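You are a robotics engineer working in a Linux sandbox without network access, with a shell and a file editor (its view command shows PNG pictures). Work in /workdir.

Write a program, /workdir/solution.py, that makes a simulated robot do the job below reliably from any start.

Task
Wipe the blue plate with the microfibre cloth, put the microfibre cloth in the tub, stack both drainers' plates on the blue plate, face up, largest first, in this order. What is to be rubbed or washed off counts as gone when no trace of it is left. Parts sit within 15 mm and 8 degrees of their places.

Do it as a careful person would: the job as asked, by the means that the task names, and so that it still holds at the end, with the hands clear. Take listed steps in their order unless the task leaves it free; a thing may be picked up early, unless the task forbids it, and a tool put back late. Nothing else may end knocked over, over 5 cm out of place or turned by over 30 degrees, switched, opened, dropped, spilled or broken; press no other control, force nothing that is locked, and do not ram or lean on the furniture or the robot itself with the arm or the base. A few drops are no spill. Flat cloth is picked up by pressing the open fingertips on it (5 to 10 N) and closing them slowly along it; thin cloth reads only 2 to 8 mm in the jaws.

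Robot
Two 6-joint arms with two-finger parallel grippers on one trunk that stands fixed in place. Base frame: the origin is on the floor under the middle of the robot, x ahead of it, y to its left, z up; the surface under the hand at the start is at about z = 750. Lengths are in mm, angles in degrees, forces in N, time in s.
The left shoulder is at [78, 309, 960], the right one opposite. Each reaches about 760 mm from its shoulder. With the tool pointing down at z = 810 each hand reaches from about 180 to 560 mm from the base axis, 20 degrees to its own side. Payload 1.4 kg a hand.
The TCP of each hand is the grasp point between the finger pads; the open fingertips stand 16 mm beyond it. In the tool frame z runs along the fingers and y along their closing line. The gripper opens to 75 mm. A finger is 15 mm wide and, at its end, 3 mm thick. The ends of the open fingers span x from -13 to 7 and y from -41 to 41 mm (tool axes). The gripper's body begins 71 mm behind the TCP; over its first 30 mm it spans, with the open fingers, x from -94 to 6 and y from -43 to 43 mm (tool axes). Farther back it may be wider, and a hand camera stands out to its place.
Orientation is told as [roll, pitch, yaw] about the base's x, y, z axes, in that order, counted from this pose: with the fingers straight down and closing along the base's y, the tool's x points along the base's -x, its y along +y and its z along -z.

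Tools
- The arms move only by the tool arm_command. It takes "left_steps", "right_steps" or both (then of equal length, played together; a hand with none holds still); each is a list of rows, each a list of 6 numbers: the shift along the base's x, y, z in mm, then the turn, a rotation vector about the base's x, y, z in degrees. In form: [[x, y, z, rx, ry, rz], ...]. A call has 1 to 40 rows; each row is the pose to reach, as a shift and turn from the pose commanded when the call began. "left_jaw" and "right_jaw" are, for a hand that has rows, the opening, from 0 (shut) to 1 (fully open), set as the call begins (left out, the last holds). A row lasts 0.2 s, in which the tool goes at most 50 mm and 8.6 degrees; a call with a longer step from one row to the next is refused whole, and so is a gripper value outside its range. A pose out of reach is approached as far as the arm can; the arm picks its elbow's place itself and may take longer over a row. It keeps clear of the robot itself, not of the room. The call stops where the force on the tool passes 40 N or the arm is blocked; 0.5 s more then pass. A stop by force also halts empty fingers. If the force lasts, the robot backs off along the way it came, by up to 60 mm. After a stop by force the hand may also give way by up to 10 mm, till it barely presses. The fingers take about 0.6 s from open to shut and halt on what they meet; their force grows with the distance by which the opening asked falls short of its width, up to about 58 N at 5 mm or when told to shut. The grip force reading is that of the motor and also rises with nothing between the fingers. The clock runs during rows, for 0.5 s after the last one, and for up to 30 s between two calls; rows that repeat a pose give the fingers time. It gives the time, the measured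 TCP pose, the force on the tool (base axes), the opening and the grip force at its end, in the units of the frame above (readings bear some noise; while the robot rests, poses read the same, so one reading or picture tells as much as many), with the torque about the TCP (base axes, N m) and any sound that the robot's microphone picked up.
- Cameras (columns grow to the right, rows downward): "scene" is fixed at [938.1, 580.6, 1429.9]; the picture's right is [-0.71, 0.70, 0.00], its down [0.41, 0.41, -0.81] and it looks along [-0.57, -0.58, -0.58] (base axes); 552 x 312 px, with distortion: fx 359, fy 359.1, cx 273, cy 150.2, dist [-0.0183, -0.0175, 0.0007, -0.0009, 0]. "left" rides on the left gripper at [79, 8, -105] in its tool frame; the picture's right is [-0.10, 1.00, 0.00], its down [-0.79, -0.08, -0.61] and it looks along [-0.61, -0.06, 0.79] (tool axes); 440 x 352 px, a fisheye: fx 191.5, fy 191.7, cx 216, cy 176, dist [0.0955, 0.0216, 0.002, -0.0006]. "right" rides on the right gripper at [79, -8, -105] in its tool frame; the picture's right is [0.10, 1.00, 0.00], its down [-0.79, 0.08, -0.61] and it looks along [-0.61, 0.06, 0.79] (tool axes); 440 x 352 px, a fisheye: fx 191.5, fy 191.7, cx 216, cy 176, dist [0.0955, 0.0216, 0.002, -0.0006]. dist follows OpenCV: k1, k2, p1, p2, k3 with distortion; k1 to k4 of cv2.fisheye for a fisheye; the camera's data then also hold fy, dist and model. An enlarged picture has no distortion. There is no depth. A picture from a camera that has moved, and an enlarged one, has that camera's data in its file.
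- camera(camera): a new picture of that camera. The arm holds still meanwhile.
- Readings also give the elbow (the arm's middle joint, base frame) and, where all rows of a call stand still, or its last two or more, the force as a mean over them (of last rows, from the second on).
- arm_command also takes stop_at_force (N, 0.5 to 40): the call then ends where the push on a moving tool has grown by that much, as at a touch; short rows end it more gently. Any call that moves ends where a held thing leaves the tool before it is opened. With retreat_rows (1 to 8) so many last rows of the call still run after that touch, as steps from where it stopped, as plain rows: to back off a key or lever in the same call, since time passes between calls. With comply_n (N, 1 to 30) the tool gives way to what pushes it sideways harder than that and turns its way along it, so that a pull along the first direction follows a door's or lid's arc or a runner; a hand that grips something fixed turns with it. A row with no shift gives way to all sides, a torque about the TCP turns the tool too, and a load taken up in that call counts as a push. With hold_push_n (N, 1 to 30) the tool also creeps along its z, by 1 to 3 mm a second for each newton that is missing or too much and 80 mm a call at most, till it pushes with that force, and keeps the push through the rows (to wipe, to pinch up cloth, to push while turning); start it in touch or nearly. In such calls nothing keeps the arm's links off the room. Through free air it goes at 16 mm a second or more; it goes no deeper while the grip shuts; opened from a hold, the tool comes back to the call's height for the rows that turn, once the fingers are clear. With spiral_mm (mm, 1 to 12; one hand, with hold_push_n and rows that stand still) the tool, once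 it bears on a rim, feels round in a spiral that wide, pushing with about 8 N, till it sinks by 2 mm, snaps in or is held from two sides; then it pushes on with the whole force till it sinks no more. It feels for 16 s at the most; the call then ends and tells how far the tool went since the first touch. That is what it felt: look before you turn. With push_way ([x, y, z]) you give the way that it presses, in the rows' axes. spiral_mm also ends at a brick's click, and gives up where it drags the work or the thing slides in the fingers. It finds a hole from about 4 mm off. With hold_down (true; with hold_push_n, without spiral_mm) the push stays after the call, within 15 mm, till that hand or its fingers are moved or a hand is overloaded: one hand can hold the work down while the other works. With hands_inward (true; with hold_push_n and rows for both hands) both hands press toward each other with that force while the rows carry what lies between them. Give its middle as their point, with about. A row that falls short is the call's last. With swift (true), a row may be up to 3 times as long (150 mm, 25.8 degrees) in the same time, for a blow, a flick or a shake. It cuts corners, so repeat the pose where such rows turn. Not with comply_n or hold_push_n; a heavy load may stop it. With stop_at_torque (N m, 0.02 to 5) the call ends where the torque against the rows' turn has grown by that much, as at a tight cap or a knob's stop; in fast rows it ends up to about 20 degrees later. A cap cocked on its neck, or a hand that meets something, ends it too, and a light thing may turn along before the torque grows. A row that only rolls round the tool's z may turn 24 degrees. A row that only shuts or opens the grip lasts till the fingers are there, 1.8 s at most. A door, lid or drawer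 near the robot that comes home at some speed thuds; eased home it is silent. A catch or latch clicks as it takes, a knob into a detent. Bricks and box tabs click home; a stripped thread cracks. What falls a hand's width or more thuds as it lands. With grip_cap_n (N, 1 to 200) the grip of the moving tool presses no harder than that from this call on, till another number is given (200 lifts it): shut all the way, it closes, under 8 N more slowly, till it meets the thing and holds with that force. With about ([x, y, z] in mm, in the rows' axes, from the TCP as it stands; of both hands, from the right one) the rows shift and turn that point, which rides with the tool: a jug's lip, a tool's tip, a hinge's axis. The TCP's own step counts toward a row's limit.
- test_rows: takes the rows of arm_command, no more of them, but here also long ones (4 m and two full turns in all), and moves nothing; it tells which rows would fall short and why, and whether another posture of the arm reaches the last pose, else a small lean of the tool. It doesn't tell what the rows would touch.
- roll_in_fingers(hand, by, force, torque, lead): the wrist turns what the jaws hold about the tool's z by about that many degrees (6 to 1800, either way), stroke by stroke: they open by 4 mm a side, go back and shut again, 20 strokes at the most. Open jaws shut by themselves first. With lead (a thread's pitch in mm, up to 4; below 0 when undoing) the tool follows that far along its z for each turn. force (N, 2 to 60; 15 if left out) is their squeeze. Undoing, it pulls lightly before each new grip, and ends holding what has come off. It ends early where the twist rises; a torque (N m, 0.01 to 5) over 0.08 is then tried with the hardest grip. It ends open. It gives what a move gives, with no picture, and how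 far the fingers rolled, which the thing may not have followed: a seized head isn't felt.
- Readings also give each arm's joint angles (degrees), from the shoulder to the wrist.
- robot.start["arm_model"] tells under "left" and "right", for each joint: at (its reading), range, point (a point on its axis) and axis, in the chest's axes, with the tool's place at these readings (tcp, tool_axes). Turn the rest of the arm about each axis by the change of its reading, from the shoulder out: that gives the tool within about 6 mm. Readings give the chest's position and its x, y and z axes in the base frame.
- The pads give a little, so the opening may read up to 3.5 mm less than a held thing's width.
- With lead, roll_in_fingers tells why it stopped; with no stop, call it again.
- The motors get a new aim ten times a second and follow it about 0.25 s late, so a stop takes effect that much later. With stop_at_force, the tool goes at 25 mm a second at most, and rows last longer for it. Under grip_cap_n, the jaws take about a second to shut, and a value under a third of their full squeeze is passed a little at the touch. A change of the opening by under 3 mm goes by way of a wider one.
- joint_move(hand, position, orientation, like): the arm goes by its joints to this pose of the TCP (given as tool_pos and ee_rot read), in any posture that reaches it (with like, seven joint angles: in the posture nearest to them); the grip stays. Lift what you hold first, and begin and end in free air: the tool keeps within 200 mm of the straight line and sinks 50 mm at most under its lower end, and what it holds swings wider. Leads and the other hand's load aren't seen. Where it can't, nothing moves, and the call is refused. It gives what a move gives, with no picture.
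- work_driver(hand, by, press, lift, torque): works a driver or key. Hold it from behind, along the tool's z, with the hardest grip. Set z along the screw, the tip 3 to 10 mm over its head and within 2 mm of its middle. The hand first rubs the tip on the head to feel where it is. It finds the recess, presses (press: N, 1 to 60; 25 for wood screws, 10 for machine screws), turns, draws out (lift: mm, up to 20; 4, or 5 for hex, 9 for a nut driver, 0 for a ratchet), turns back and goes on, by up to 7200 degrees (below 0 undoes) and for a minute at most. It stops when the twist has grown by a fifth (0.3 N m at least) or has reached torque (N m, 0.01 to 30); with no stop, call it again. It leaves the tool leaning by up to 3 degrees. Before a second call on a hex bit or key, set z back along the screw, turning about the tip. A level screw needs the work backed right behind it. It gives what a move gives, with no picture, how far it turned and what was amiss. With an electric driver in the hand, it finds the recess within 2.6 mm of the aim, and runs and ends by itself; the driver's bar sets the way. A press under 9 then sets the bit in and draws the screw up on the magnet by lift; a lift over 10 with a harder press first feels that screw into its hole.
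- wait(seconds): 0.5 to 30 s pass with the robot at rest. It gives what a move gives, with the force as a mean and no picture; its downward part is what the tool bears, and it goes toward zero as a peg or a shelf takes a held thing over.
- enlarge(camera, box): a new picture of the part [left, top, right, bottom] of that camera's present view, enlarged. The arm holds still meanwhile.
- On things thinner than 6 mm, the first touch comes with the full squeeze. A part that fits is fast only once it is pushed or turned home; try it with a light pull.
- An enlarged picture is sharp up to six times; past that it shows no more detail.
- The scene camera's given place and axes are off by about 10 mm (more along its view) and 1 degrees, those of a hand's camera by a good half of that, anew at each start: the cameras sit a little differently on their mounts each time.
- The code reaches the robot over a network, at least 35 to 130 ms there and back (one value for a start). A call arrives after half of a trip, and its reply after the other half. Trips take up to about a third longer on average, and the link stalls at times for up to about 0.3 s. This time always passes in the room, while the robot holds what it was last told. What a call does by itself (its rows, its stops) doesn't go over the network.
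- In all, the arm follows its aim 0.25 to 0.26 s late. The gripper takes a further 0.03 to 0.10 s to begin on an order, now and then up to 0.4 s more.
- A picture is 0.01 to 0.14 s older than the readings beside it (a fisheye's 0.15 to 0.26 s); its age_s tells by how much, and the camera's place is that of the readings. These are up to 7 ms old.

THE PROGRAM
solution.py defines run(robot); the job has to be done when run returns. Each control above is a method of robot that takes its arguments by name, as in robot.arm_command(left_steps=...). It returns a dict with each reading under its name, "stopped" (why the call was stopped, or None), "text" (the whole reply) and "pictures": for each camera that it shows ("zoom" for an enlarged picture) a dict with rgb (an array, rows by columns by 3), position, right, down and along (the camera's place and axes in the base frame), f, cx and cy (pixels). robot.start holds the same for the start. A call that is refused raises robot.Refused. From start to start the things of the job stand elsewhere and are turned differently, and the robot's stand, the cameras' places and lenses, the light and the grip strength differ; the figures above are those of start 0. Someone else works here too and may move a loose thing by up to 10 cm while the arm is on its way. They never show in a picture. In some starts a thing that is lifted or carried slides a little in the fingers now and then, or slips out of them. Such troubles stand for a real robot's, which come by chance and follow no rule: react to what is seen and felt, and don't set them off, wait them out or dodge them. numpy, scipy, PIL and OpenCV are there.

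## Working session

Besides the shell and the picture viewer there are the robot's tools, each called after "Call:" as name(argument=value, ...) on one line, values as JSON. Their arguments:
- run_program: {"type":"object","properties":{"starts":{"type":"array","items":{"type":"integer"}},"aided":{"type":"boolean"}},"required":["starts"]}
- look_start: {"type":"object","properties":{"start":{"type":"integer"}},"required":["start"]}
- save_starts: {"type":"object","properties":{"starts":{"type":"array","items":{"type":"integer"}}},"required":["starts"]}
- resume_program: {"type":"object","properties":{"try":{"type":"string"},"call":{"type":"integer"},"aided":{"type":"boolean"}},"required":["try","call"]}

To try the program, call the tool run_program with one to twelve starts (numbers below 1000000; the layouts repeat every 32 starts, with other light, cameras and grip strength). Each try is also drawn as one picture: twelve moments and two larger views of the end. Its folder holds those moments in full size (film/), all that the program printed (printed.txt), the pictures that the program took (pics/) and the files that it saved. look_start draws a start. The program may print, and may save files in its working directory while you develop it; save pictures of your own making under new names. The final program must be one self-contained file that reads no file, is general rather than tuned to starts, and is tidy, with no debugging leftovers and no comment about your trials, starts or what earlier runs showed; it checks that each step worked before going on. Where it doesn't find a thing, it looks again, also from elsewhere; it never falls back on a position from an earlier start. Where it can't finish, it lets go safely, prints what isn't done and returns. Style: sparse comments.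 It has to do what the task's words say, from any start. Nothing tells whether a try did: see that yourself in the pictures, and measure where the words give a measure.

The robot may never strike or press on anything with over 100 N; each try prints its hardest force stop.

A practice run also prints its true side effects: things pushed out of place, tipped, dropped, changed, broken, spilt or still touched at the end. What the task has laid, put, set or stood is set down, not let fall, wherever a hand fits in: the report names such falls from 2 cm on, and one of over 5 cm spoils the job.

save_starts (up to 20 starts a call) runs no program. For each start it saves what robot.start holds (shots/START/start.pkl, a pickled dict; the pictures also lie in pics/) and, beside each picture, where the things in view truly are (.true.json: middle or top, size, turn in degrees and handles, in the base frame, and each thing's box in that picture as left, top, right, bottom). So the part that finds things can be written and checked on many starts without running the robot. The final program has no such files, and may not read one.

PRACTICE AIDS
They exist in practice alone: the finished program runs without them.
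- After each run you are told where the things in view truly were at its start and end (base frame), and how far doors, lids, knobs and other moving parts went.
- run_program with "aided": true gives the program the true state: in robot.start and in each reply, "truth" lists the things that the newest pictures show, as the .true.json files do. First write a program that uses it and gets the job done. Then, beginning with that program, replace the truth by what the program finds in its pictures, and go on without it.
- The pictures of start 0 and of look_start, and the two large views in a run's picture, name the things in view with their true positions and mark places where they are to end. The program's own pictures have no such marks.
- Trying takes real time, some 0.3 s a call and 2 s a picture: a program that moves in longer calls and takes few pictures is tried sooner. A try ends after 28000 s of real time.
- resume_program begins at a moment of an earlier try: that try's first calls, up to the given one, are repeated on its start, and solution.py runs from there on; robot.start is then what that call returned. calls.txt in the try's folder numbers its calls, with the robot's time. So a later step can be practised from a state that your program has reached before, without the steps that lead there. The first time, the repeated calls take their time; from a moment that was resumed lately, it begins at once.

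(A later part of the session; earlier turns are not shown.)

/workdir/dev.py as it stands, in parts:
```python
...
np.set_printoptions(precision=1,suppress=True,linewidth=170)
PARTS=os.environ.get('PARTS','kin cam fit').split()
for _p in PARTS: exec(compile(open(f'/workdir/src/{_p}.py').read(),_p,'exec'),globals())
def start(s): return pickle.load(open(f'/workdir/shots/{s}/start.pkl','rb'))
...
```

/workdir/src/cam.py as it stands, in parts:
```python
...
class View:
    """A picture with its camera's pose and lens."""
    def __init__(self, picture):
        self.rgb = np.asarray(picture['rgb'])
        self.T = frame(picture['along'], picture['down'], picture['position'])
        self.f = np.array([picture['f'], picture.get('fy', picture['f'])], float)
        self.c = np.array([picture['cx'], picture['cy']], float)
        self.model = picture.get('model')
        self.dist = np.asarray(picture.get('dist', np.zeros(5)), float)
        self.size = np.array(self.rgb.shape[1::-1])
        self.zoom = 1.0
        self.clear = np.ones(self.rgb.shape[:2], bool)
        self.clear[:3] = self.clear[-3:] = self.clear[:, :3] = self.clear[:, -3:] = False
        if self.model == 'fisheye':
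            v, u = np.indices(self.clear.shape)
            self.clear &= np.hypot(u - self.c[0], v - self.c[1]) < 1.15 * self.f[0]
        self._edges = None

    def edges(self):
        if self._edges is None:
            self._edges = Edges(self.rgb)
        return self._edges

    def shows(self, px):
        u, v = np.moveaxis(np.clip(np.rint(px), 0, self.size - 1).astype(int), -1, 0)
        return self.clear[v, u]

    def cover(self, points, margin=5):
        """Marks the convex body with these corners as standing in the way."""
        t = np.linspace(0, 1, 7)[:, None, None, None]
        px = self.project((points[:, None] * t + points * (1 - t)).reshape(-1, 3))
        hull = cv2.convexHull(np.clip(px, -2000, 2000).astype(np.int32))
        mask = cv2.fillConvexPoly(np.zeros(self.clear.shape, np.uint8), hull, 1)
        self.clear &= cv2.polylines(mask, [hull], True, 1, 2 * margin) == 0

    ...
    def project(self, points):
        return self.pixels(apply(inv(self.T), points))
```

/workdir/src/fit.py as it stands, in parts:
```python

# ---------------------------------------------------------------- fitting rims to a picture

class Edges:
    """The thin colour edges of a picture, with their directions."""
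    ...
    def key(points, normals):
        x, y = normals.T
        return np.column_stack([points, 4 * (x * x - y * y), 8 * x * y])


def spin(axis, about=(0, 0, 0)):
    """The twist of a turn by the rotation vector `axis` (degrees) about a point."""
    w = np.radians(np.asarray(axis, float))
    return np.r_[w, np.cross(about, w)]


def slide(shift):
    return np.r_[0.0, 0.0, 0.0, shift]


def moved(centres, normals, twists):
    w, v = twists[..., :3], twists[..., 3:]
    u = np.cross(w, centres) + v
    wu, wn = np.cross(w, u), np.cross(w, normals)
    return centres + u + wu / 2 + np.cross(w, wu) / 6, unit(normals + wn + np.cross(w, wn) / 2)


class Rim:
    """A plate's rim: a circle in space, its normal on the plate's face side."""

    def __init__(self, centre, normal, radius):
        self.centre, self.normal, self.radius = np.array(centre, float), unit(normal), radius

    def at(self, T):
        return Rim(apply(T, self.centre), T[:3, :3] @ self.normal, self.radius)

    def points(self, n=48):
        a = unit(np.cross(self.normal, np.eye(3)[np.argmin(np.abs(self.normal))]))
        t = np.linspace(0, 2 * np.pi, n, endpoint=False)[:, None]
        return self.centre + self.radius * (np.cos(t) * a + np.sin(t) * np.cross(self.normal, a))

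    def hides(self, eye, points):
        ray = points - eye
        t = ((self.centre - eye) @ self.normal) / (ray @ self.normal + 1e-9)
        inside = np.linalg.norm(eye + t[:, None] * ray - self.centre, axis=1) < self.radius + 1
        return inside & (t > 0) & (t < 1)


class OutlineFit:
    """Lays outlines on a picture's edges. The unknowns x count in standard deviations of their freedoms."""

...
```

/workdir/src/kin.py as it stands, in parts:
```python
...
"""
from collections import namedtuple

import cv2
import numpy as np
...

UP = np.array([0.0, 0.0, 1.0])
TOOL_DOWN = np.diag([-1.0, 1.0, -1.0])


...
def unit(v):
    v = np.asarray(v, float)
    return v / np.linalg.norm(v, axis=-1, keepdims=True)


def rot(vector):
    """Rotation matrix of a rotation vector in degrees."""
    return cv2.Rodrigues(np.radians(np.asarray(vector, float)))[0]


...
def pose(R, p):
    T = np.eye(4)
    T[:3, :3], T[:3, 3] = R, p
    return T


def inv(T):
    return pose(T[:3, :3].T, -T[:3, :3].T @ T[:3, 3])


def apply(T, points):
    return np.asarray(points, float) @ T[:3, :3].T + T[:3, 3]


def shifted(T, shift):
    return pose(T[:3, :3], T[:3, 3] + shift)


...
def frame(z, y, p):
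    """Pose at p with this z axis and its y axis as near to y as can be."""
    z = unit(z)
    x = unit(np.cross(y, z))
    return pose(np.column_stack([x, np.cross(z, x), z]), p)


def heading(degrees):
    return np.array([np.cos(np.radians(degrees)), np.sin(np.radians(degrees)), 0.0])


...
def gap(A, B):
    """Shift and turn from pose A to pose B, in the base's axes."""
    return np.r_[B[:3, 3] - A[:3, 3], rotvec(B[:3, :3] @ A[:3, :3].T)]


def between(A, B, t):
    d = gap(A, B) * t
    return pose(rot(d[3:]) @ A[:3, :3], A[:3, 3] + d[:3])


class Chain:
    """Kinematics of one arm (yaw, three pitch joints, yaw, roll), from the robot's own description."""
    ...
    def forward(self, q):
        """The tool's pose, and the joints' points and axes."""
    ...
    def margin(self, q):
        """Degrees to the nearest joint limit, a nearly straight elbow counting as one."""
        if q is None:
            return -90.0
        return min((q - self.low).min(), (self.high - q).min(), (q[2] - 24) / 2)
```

View /workdir/pics/a.png

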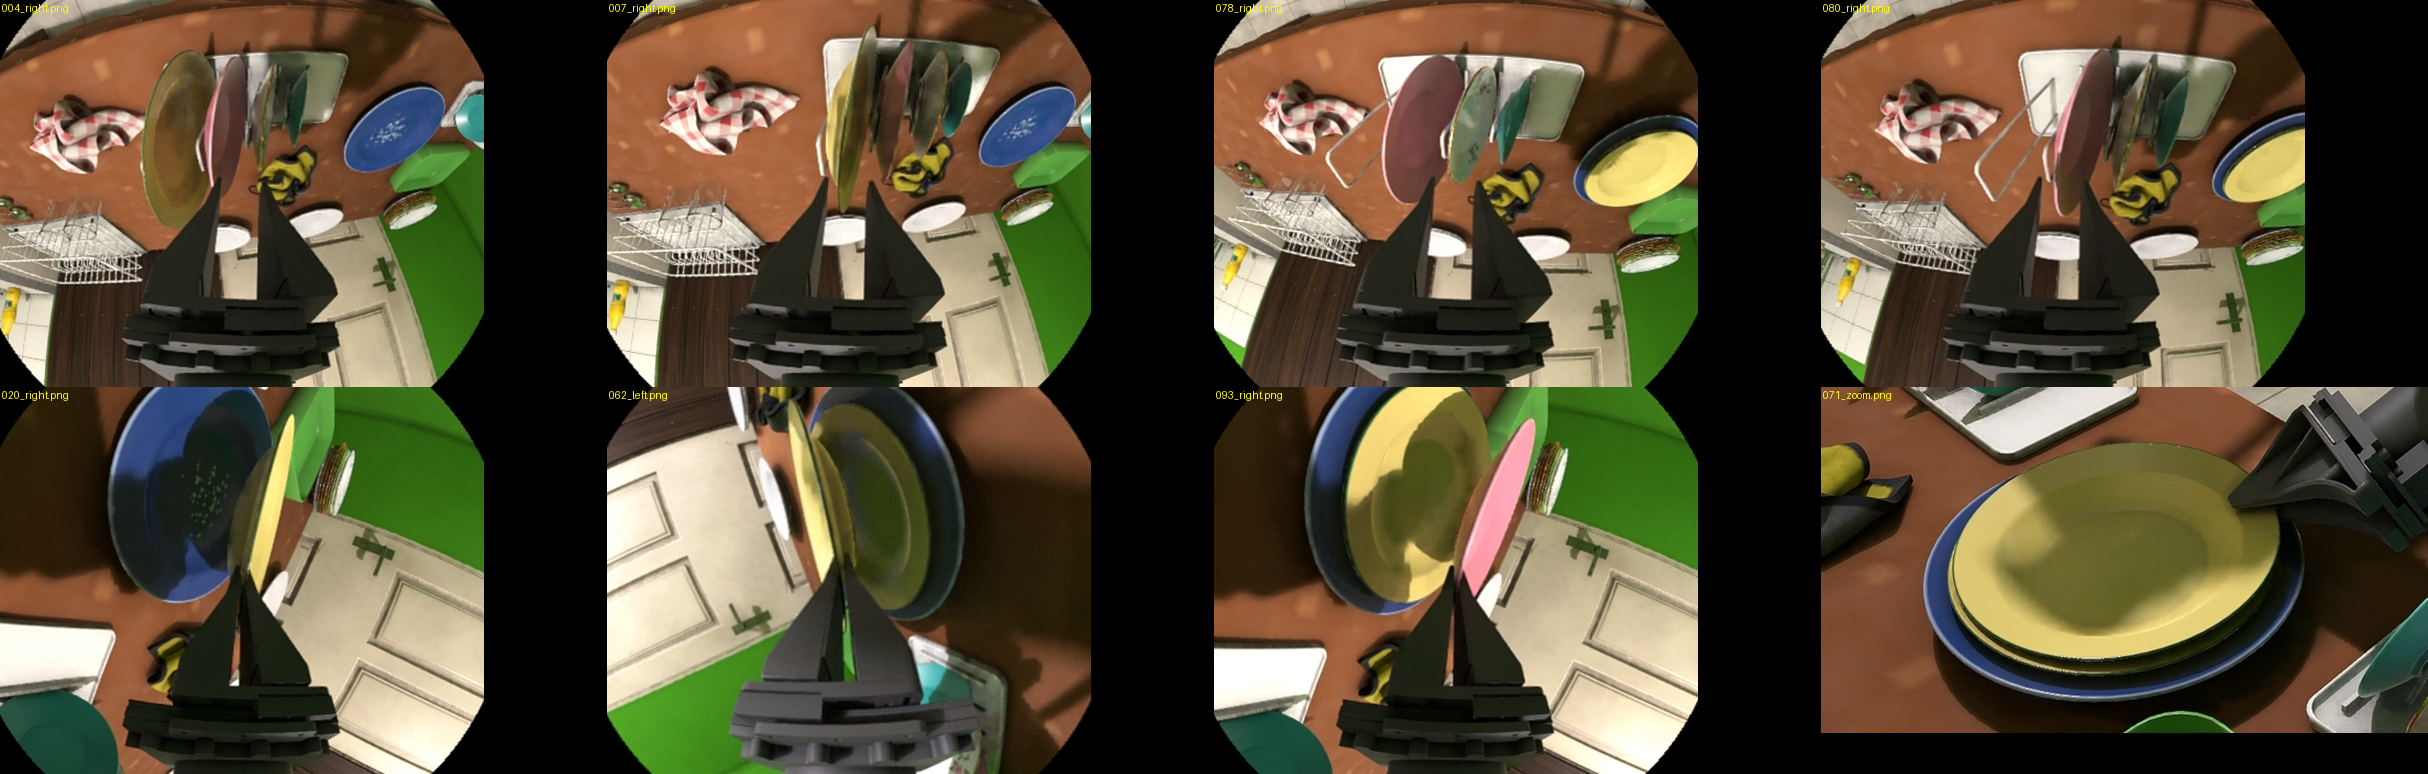

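```bash
cd /workdir && mkdir -p old && cp src/*.py old/ && python3 - <<'E'
import re
s=open('src/fit.py').read()
head=s[:s.index('def spin(')]
head=head.replace('fitting rims to a picture','fitting outlines to a picture')
body='''def spin(axis, about=(0, 0, 0)):
    """The twist of a turn by the rotation vector `axis` (degrees) about a point."""
    w = np.radians(np.asarray(axis, float))
    return np.r_[w, np.cross(about, w)]


def slide(shift):
    return np.r_[0.0, 0.0, 0.0, shift]


def motions(twists):
    """The rigid motions of an array of twists."""
    w, v = twists[..., :3], twists[..., 3:]
    M = np.zeros(twists.shape[:-1] + (4, 4))
    M[..., :3, :3] = Rotation.from_rotvec(w.reshape(-1, 3)).as_matrix().reshape(w.shape + (3,))
    M[..., :3, 3] = v + np.cross(w, v + np.cross(w, v) / 3) / 2
    M[..., 3, 3] = 1
    return M


class Fit:
    """Lays the shapes' outlines on a picture's edges.

    A freedom is a twist of one standard deviation and the shape that it moves (None for all).
    """

    def __init__(self, view, shapes, freedoms, screens=(), tries=3000):
        self.view, self.shapes, self.screens = view, list(shapes), list(screens)
        self.samples = {n: np.array([shape.outline(n) for shape in shapes]) for n in (36, 120)}
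        self.modes = np.zeros((len(freedoms), len(shapes), 6))
        for mode, (twist, which) in zip(self.modes, freedoms):
            mode[slice(None) if which is None else which] = twist
        self.score, self.x, self.found = max(map(self.refine, self.search(tries)), key=lambda result: result[0])

    def motion(self, part=np.s_[:], x=None):
        """How a part of the freedoms moves each shape."""
        return motions(np.tensordot((self.x if x is None else x)[..., part], self.modes[part], 1))

    def points(self, x, n):
        M = self.motion(x=x)
        return self.samples[n] @ M[..., :3, :3].swapaxes(-1, -2) + M[..., None, :3, 3]

    def pixels(self, x, n):
        """Pixels along the outlines, and the outlines' normals there."""
        px = self.view.project(self.points(x, n))
        return px, unit(np.gradient(px, axis=-2)[..., ::-1] * [1, -1] + 1e-9)

    def visible(self, x, n):
        points = self.points(x, n)
        shapes = [shape.at(M) for shape, M in zip(self.shapes, self.motion(x=x))]
        shown = self.view.shows(self.view.project(points))
        for k in range(len(shapes)):
            for other in shapes[:k] + shapes[k + 1:] + self.screens:
                shown[k] &= ~other.hides(self.view.T[:3, 3], points[k])
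        return shown

    def match(self, x, shown, blur):
        px, normals = (a[..., shown, :] for a in self.pixels(x, 36))
        u, v = np.moveaxis(np.clip(np.rint(px), 0, self.view.size - 1).astype(int), -1, 0)
        k = np.rint(np.arctan2(normals[..., 1], normals[..., 0]) * Edges.BINS / np.pi).astype(int)
        near = 1 / (1 + (self.view.edges.distance[k % Edges.BINS, v, u] / blur) ** 2)
        return np.where(self.view.clear[v, u], near, 0.25).mean(-1)

    def search(self, tries):
        """Several good guesses, by annealed random search."""
        rng = np.random.default_rng(1)
        m = len(self.modes)
        shown = self.visible(np.zeros(m), 36)
        if shown.sum() < 6:
            shown[:] = True
        x = rng.normal(size=(tries, m))
        x[0] = 0
        px = self.pixels(np.vstack([np.zeros(m), 0.01 * np.eye(m)]), 36)[0][:, shown]
        J = (px[1:] - px[0]).reshape(m, -1) * 100 / np.sqrt(shown.sum())
        stiffness, ways = np.linalg.eigh(J @ J.T)
        for blur, count in ((7, 120), (5, 80), (3.5, 50), (2.5, 30), (1.8, 8)):
            score = np.concatenate([self.match(part, shown, blur) for part in np.array_split(x, len(x) // 1000 + 1)])
            best, rest = [], x[np.argsort(0.004 * (x * x).sum(1) - score)[:1500]]
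            while len(rest) and len(best) < count:
                best.append(rest[0])
                rest = rest[np.linalg.norm((rest - rest[0]) @ J, axis=1) > 0.9 * blur]
            spread = ways / np.sqrt(4 + np.abs(stiffness) / (0.55 * blur) ** 2)
            x = np.repeat(best, 1500 // len(best), 0)
            x = np.vstack([best, x + rng.normal(size=x.shape) @ spread.T])
        return best + [np.zeros(m)]

    def refine(self, x):
        """Least squares from a guess. Gives the score, the unknowns, and each outline's share that lies on edges."""
        m, edges = len(x), self.view.edges
        for gate in (4, 3, 2, 1.5, 1.2, 1, 1):
            shown = self.visible(x, 120)
            if shown.sum() < 8:
                return 0.0, x, np.zeros(len(shown))
            px, normals = self.pixels(x + np.vstack([np.zeros(m), 0.01 * np.eye(m)]), 120)
            px, normals = px[:, shown], normals[0, shown]
            off, near = edges.tree.query(Edges.key(px[0], normals))
            error = ((edges.points[near] - px[0]) * normals).sum(1)
            weight = 1 / (1 + (off / (1.5 * gate)) ** 4) / (1 + (error / gate) ** 2)
            J = ((px[1:] - px[0]) * normals).sum(2) * 100
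            JW = J * weight / (3 * gate) ** 2
            x = x + np.linalg.solve(JW @ J.T + np.eye(m), JW @ error - x)
        hits = np.zeros(shown.shape)
        hits[shown] = 1 / (1 + (off / 2) ** 4)
        return hits.sum() / (shown.sum() + 12) - 0.004 * x @ x, x, hits.sum(1) / (shown.sum(1) + 4)
'''
open('src/fit.py','w').write(head+body)

s=open('src/cam.py').read()
s=s.replace("        self.zoom = 1.0\n","")
s=s.replace("""        self._edges = None

    def edges(self):
        if self._edges is None:
            self._edges = Edges(self.rgb)
        return self._edges
""","""
    @cached_property
    def edges(self):
        return Edges(self.rgb)
""")
s+='''
    def plan(self, middle, size, step):
        """The level square about a point, as seen from above: its colours, where it is in sight, and its points."""
        ticks = np.arange(-size / 2, size / 2 + step, step)
        points = middle + np.stack([*np.meshgrid(ticks, ticks, indexing='ij'), np.zeros((len(ticks),) * 2)], -1)
        px = self.project(points).astype(np.float32)
        return cv2.remap(self.rgb, px, None, cv2.INTER_LINEAR), self.shows(px), points
'''
open('src/cam.py','w').write(s)
s=open('src/kin.py').read()
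s=s.replace("from collections import namedtuple\n","from collections import namedtuple\nfrom functools import cached_property\n")
s=s.replace("UP = np.array([0.0, 0.0, 1.0])\n","UP = np.array([0.0, 0.0, 1.0])\nLEVEL = np.array([1.0, 1.0, 0.0])\n")
open('src/kin.py','w').write(s)
E
cat > src/things.py <<'E'


# ---------------------------------------------------------------- the things

TABLE = 750.0
# slope: of the wall under the rim; grip: how far the fingertips go along it; floor: how high the next plate sits
Kind = namedtuple('Kind', 'name radius height slope grip floor')
BLUE = Kind('blue plate', 122.5, 28.5, 14, 0, 8.5)
ENAMEL = Kind('enamel plate', 105, 26.5, 16.5, 24, 6)
SNACK = Kind('snack plate', 88, 22.5, 25, 22, 6)
CAKE = Kind('cake plate', 72, 18.5, 23, 19, 6)
SAMBAL = Kind('sambal dish', 55, 17.5, 28, 16, 6)
# each drainer's plates, with the places of their rims' middles along the drainer and above the table
DRAINERS = {
    'right': [(ENAMEL, -91.8, 102.6), (SNACK, -42, 86.6), (CAKE, 7.5, 71.9), (SAMBAL, 57, 55.7)],
    'left': [(ENAMEL, -91.8, 102.6), (SNACK, -42, 86.6), (SNACK, 2, 86.6), (CAKE, 51.5, 71.9), (SAMBAL, 101.1, 55.7)]}
STANDING = np.array([np.sin(np.radians(70)), 0, np.cos(np.radians(70))])
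TUB_SIZE = np.array([180.0, 220.0, 45.0])


class Line:
    def __init__(self, corners):
        self.corners = np.asarray(corners, float)

    def at(self, T):
        return Line(apply(T, self.corners))

    def outline(self, n):
        run = np.r_[0, np.cumsum(np.linalg.norm(np.diff(self.corners, axis=0), axis=1))]
        return np.column_stack([np.interp(np.linspace(0, run[-1], n), run, c) for c in self.corners.T])

    def body(self):
        return self.outline(80)

    def hides(self, eye, points):
        return np.False_


class Plate:
    """A plate, by the middle of its rim and the normal on its face side."""

    def __init__(self, kind, centre, normal):
        self.kind, self.centre, self.normal = kind, np.array(centre, float), unit(normal)

    def at(self, T):
        return Plate(self.kind, apply(T, self.centre), T[:3, :3] @ self.normal)

    def outline(self, n):
        a = unit(np.cross(self.normal, np.eye(3)[np.argmin(np.abs(self.normal))]))
        t = np.linspace(0, 2 * np.pi, n, endpoint=False)[:, None]
        return self.centre + self.kind.radius * (np.cos(t) * a + np.sin(t) * np.cross(self.normal, a))

    def body(self):
        spokes = self.outline(40) - self.centre
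        rings = ((1, 0, 1), (0.8, 0.3, 2), (0.55, 1, 2), (0.25, 1, 5))
        return np.vstack([self.centre + share * spokes[::skip] - drop * self.kind.height * self.normal
                          for share, drop, skip in rings])

    def hides(self, eye, points):
        ray = points - eye
        t = ((self.centre - eye) @ self.normal) / (ray @ self.normal + 1e-9)
        inside = np.linalg.norm(eye + t[:, None] * ray - self.centre, axis=1) < self.kind.radius + 1
        return inside & (t > 0) & (t < 1)

    def slopes(self):
        """In the plate's plane: the level direction away from the robot, and the way up."""
        level = unit(np.cross(UP, self.normal))
        return level * np.sign(level[0]), np.cross(self.normal, level)


def rounded(length, width, radius, z):
    corners = [[sx * (length / 2 - radius), sy * (width / 2 - radius), z] + radius * heading(90 * k + angle)
               for k, (sx, sy) in enumerate(((1, 1), (-1, 1), (-1, -1), (1, -1))) for angle in (0, 30, 60, 90)]
    return Line(corners + corners[:1])


class Group:
    """Things that stand together: the shapes are looked for, the fittings only kept clear of."""

    def __init__(self, name, shapes, fittings=()):
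        self.name, self.shapes, self.fittings = name, list(shapes), list(fittings)
        self.T = np.eye(4)

    @property
    def middle(self):
        return self.T[:3, 3]

    def move(self, M):
        self.T = M @ self.T
        self.shapes, self.fittings = ([part.at(M) for part in parts] for parts in (self.shapes, self.fittings))
        return self


def drainer(side):
    plates = [Plate(kind, [along, 0, height], STANDING) for kind, along, height in DRAINERS[side]]
    fittings = [rounded(287, 130, 15, 10)]
    for plate in plates:
        across, up = np.array([0, 35, 0]), plate.slopes()[1] * plate.kind.radius
        back = plate.centre - (plate.kind.height + 2) * STANDING
        fittings.append(Line([back - up + across, back + 0.62 * up + across,
                              back + 0.62 * up - across, back - up - across]))
    return Group(side + ' drainer', plates, fittings)


def tub():
    return Group('tub', [rounded(*TUB_SIZE[:2], 22, TUB_SIZE[2])])


def blue_plate():
    return Group('stack', [Plate(BLUE, UP * BLUE.height, UP)])
E
cat > src/arm.py <<'E'


# ---------------------------------------------------------------- the arms

TIPS = 16.0
FINGER = np.array([[7.5, 23.9, -53.5], [5.5, 8.2, -9.3], [6.8, 2.7, 15.9],
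                   [5.6, 0.5, 16.5], [-6.7, 0.3, 15.3], [-46.8, 2.3, -31.0]])
HAND_BALLS = np.array(
    [[-12, 0, -25, 16], [-12, 0, -52, 24], [-42, 0, -52, 24], [-72, 0, -60, 24], [30, 0, -112, 9], [86, 0, -113, 26]]
    + [[x, y, -86, 17] for x in (-80, -44, -9) for y in (-28, 28)] + [[-44, 0, z, 31] for z in (-120, -150, -180)],
    float)


class Trouble(Exception):
    """A step did not work."""


class Arm:
    """One arm. Its poses are true ones, as far as `error` (a turn and a shift from the readings) is known."""

    def __init__(self, robot, side, readings):
        self.robot, self.side, self.readings = robot, side, readings
        self.sign = 1 if side == 'right' else -1
        chest = pose(np.array(readings['chest axes']).T, readings['chest position'])
        self.chain = Chain(robot.start['arm_model'][side], chest)
        self.mount = frame([-0.609, 0.06 * self.sign, 0.791], [-0.787, 0.078 * self.sign, -0.612],
                           [79, -7.7 * self.sign, -104.8])
        self.error, self.errors = np.eye(4), {}

    def read(self, name):
        return self.readings[f'{self.side}_{name}']

    def true(self, T):
        return pose(self.error[:3, :3] @ T[:3, :3], T[:3, 3] + self.error[:3, 3])

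    def as_read(self, T):
        return pose(self.error[:3, :3].T @ T[:3, :3], T[:3, 3] - self.error[:3, 3])

    @property
    def T(self):
        R = Rotation.from_euler('xyz', self.read('ee_rot'), degrees=True).as_matrix()
        return self.true(pose(R @ TOOL_DOWN, self.read('tool_pos')))

    @property
    def q(self):
        return np.array(self.read('joint angles'))[self.chain.used]

    def correct(self, M, group):
        """Notes that the hand is truly at M @ T, here at this group."""
        read, true = self.as_read(self.T), M @ self.T
        self.error = self.errors[group.name] = pose(true[:3, :3] @ read[:3, :3].T, true[:3, 3] - read[:3, 3])

    def expect(self, group):
        self.error = self.errors.get(group.name, self.error)

    def solve(self, T):
        return self.chain.solve(self.as_read(T))

    def balls(self, q):
        """The tool's pose, and the centres and radii of balls that stand for the hand, wrist and forearm."""
        T, joints, _ = self.chain.forward(q)
        T, (elbow, pitch, yaw) = self.true(T), joints[2:5] + self.error[:3, 3]
        links = [yaw, (yaw + pitch) / 2, pitch] + [pitch + (elbow - pitch) * t for t in (0.2, 0.4, 0.6)]
        return T, np.vstack([apply(T, HAND_BALLS[:, :3]), links]), np.r_[HAND_BALLS[:, 3], 40, 36, 45, 34, 34, 34]

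    def command(self, rows, jaw=None, **options):
        if jaw is not None:
            options[self.side + '_jaw'] = float(np.clip(jaw / 75, 0, 1))
        options[self.side + '_steps'] = np.round(rows, 3).tolist()
        self.readings.update(self.robot.arm_command(**options))
        return self.readings['stopped']

    def grip(self, opening, rows=3, **options):
        self.command(np.zeros((rows, 6)), opening, **options)
        return self.read('opening')

    def follow(self, poses, speed=36.0, turn=7.0, **options):
        """Goes through the poses, easing in and out, at so many mm and degrees a row."""
        poses = [self.as_read(T) for T in [self.T, *poses]]
        cost = np.array([max(np.linalg.norm(d[:3]) / speed, np.linalg.norm(d[3:]) / turn, 1e-6)
                         for d in map(gap, poses, poses[1:])])
        ends = np.r_[0, np.cumsum(cost)]
        n = int(np.ceil(ends[-1] + (1 if ends[-1] > 0.5 else 0)))
        steps = np.minimum(1, 0.5 + 0.5 * np.minimum(np.arange(n), np.arange(n)[::-1]))
        path = [poses[0]]
        for s in np.cumsum(steps) / steps.sum() * ends[-1]:
            i = min(np.searchsorted(ends, s), len(cost)) - 1
            path.append(between(poses[i], poses[i + 1], (s - ends[i]) / cost[i]))
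        for k in range(0, n, 40):
            stopped = self.command([gap(path[k], T) for T in path[k + 1:k + 41]], **options)
            if stopped:
                raise Trouble(f'the {self.side} hand was {stopped}')

    def settle(self, T, within=1.5):
        """Takes out what the soft joints have left of the way to T."""
        for _ in range(3):
            d = gap(self.T, T)
            if np.linalg.norm(d[:3]) < within and np.linalg.norm(d[3:]) < 0.7 * within:
                break
            self.follow([T], speed=15)

    def look(self):
        view = View(self.robot.camera(camera=self.side)['pictures'][self.side])
        view.T = self.T @ self.mount
        half = self.read('opening') / 2
        for s in (-1, 1):
            view.cover(apply(self.T, [[x, s * (half + y), z] for xs, ys, z in (
                ((-7, 7), (0, 3), 16), ((-94, 7), (2, 26), -62), ((-94, 7), (2, 26), -74)) for x in xs for y in ys]), 2)
        view.cover(apply(self.T, [[x, y, z] for x in (-94, 7) for y in (-45, 45) for z in (-68, -125)]))
        return view

    def calibrate(self):
        """Finds where the camera sits on the hand, from the outline of the open fingers."""
        view = View(self.robot.camera(camera=self.side)['pictures'][self.side])
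        view.T = self.mount
        fingers = [(FINGER + [0, self.read('opening') / 2, 0]) * [1, s, 1] for s in (-1, 1)]
        freedoms = [(slide(size * way), None) for size, way in zip((4, 4, 8), self.mount[:3, :3].T)]
        freedoms += [(spin(0.4 * way, self.mount[:3, 3]), None) for way in np.eye(3)]
        fit = Fit(view, [Line(f[part]) for f in fingers for part in np.s_[:3, 2:5, 4:]], freedoms)
        if fit.score > 0.5:
            self.mount = inv(fit.motion()[0]) @ self.mount
        return fit.score > 0.5


def leaning(point, lean, bearing, yaw=0.0):
    """A tool pose that leans from straight down toward a bearing, turned about its fingers by yaw."""
    z = heading(bearing) * np.sin(np.radians(lean)) - UP * np.cos(np.radians(lean))
    return frame(z, heading(bearing + 90), point) @ pose(rot([0, 0, yaw]), np.zeros(3))


def vantage(arm, target, distance, lean, bearing):
    """A tool pose whose camera has the target in the clear part of its picture."""
    R = leaning(np.zeros(3), lean, bearing)[:3, :3]
    return pose(R, target - R @ (distance * unit([-0.27, 0, 1]) + arm.mount[:3, 3]))
E
cat > src/e5.py <<'E'

import pickle
def run(robot):
    np.set_printoptions(precision=1,suppress=True,linewidth=150)
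    rd=dict(robot.start); arms={s:Arm(robot,s,rd) for s in('left','right')}; out={}
    for s,arm in arms.items():
        T=arm.T
        if T[2,3]<980: arm.follow([shifted(T,UP*(985-T[2,3]))])
        G=leaning([280,-230*arm.sign,1020],25,0)
        arm.follow([G]); ok=arm.calibrate(); v=arm.look(); out[s]=(v.__dict__,ok,arm.T,arm.mount)
    out['truth']=rd['truth']+robot.start['truth']
    pickle.dump(out,open('survey.pkl','wb'))
E
sed -i "s/'kin cam fit'/'kin cam fit things arm'/" dev.py
cat src/kin.py src/cam.py src/fit.py src/things.py src/arm.py src/e5.py > solution.py
python3 - <<'E'
from dev import *
d=start(0)
class R: start=d
for s in('left','right'):
    a=Arm(R,s,d); q=a.solve(leaning([280,-230*a.sign,1020],25,0)); print(q,a.chain.margin(q))
    print(a.chain.forward(q)[1])
n=STANDING
for k,al,z,h in((ENAMEL,-103.6,848.3,28),(SNACK,-51.9,833,24),(CAKE,-.5,819,20),(SAMBAL,49.5,803,19)): print(np.array([al,0,z-750])+n*(h/2-1.5))
E
```

```text
[ 20.3 -21.  113.1  64.2  98.4  18.5] 23.781522516602934
[[  60.   300.   919. ]
 [  78.7  293.   959.9]
 [ -10.   325.8 1206.4]
 [ 221.9  240.2 1257.1]
 [ 283.6  217.4 1205.1]
 [ 264.5  229.9 1157.3]]
[ 20.3 -21.  113.1  64.2  98.4  18.5] 23.79843320467006
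[[  59.8 -300.   919. ]
 [  78.6 -293.1  959.9]
 [ -10.  -325.8 1206.5]
 [ 221.8 -240.2 1257.1]
 [ 283.6 -217.5 1205.1]
 [ 264.5 -230.  1157.4]]
[-91.9   0.  102.6]
[-42.    0.   86.6]
[ 7.5  0.  71.9]
[57.   0.  55.7]
```

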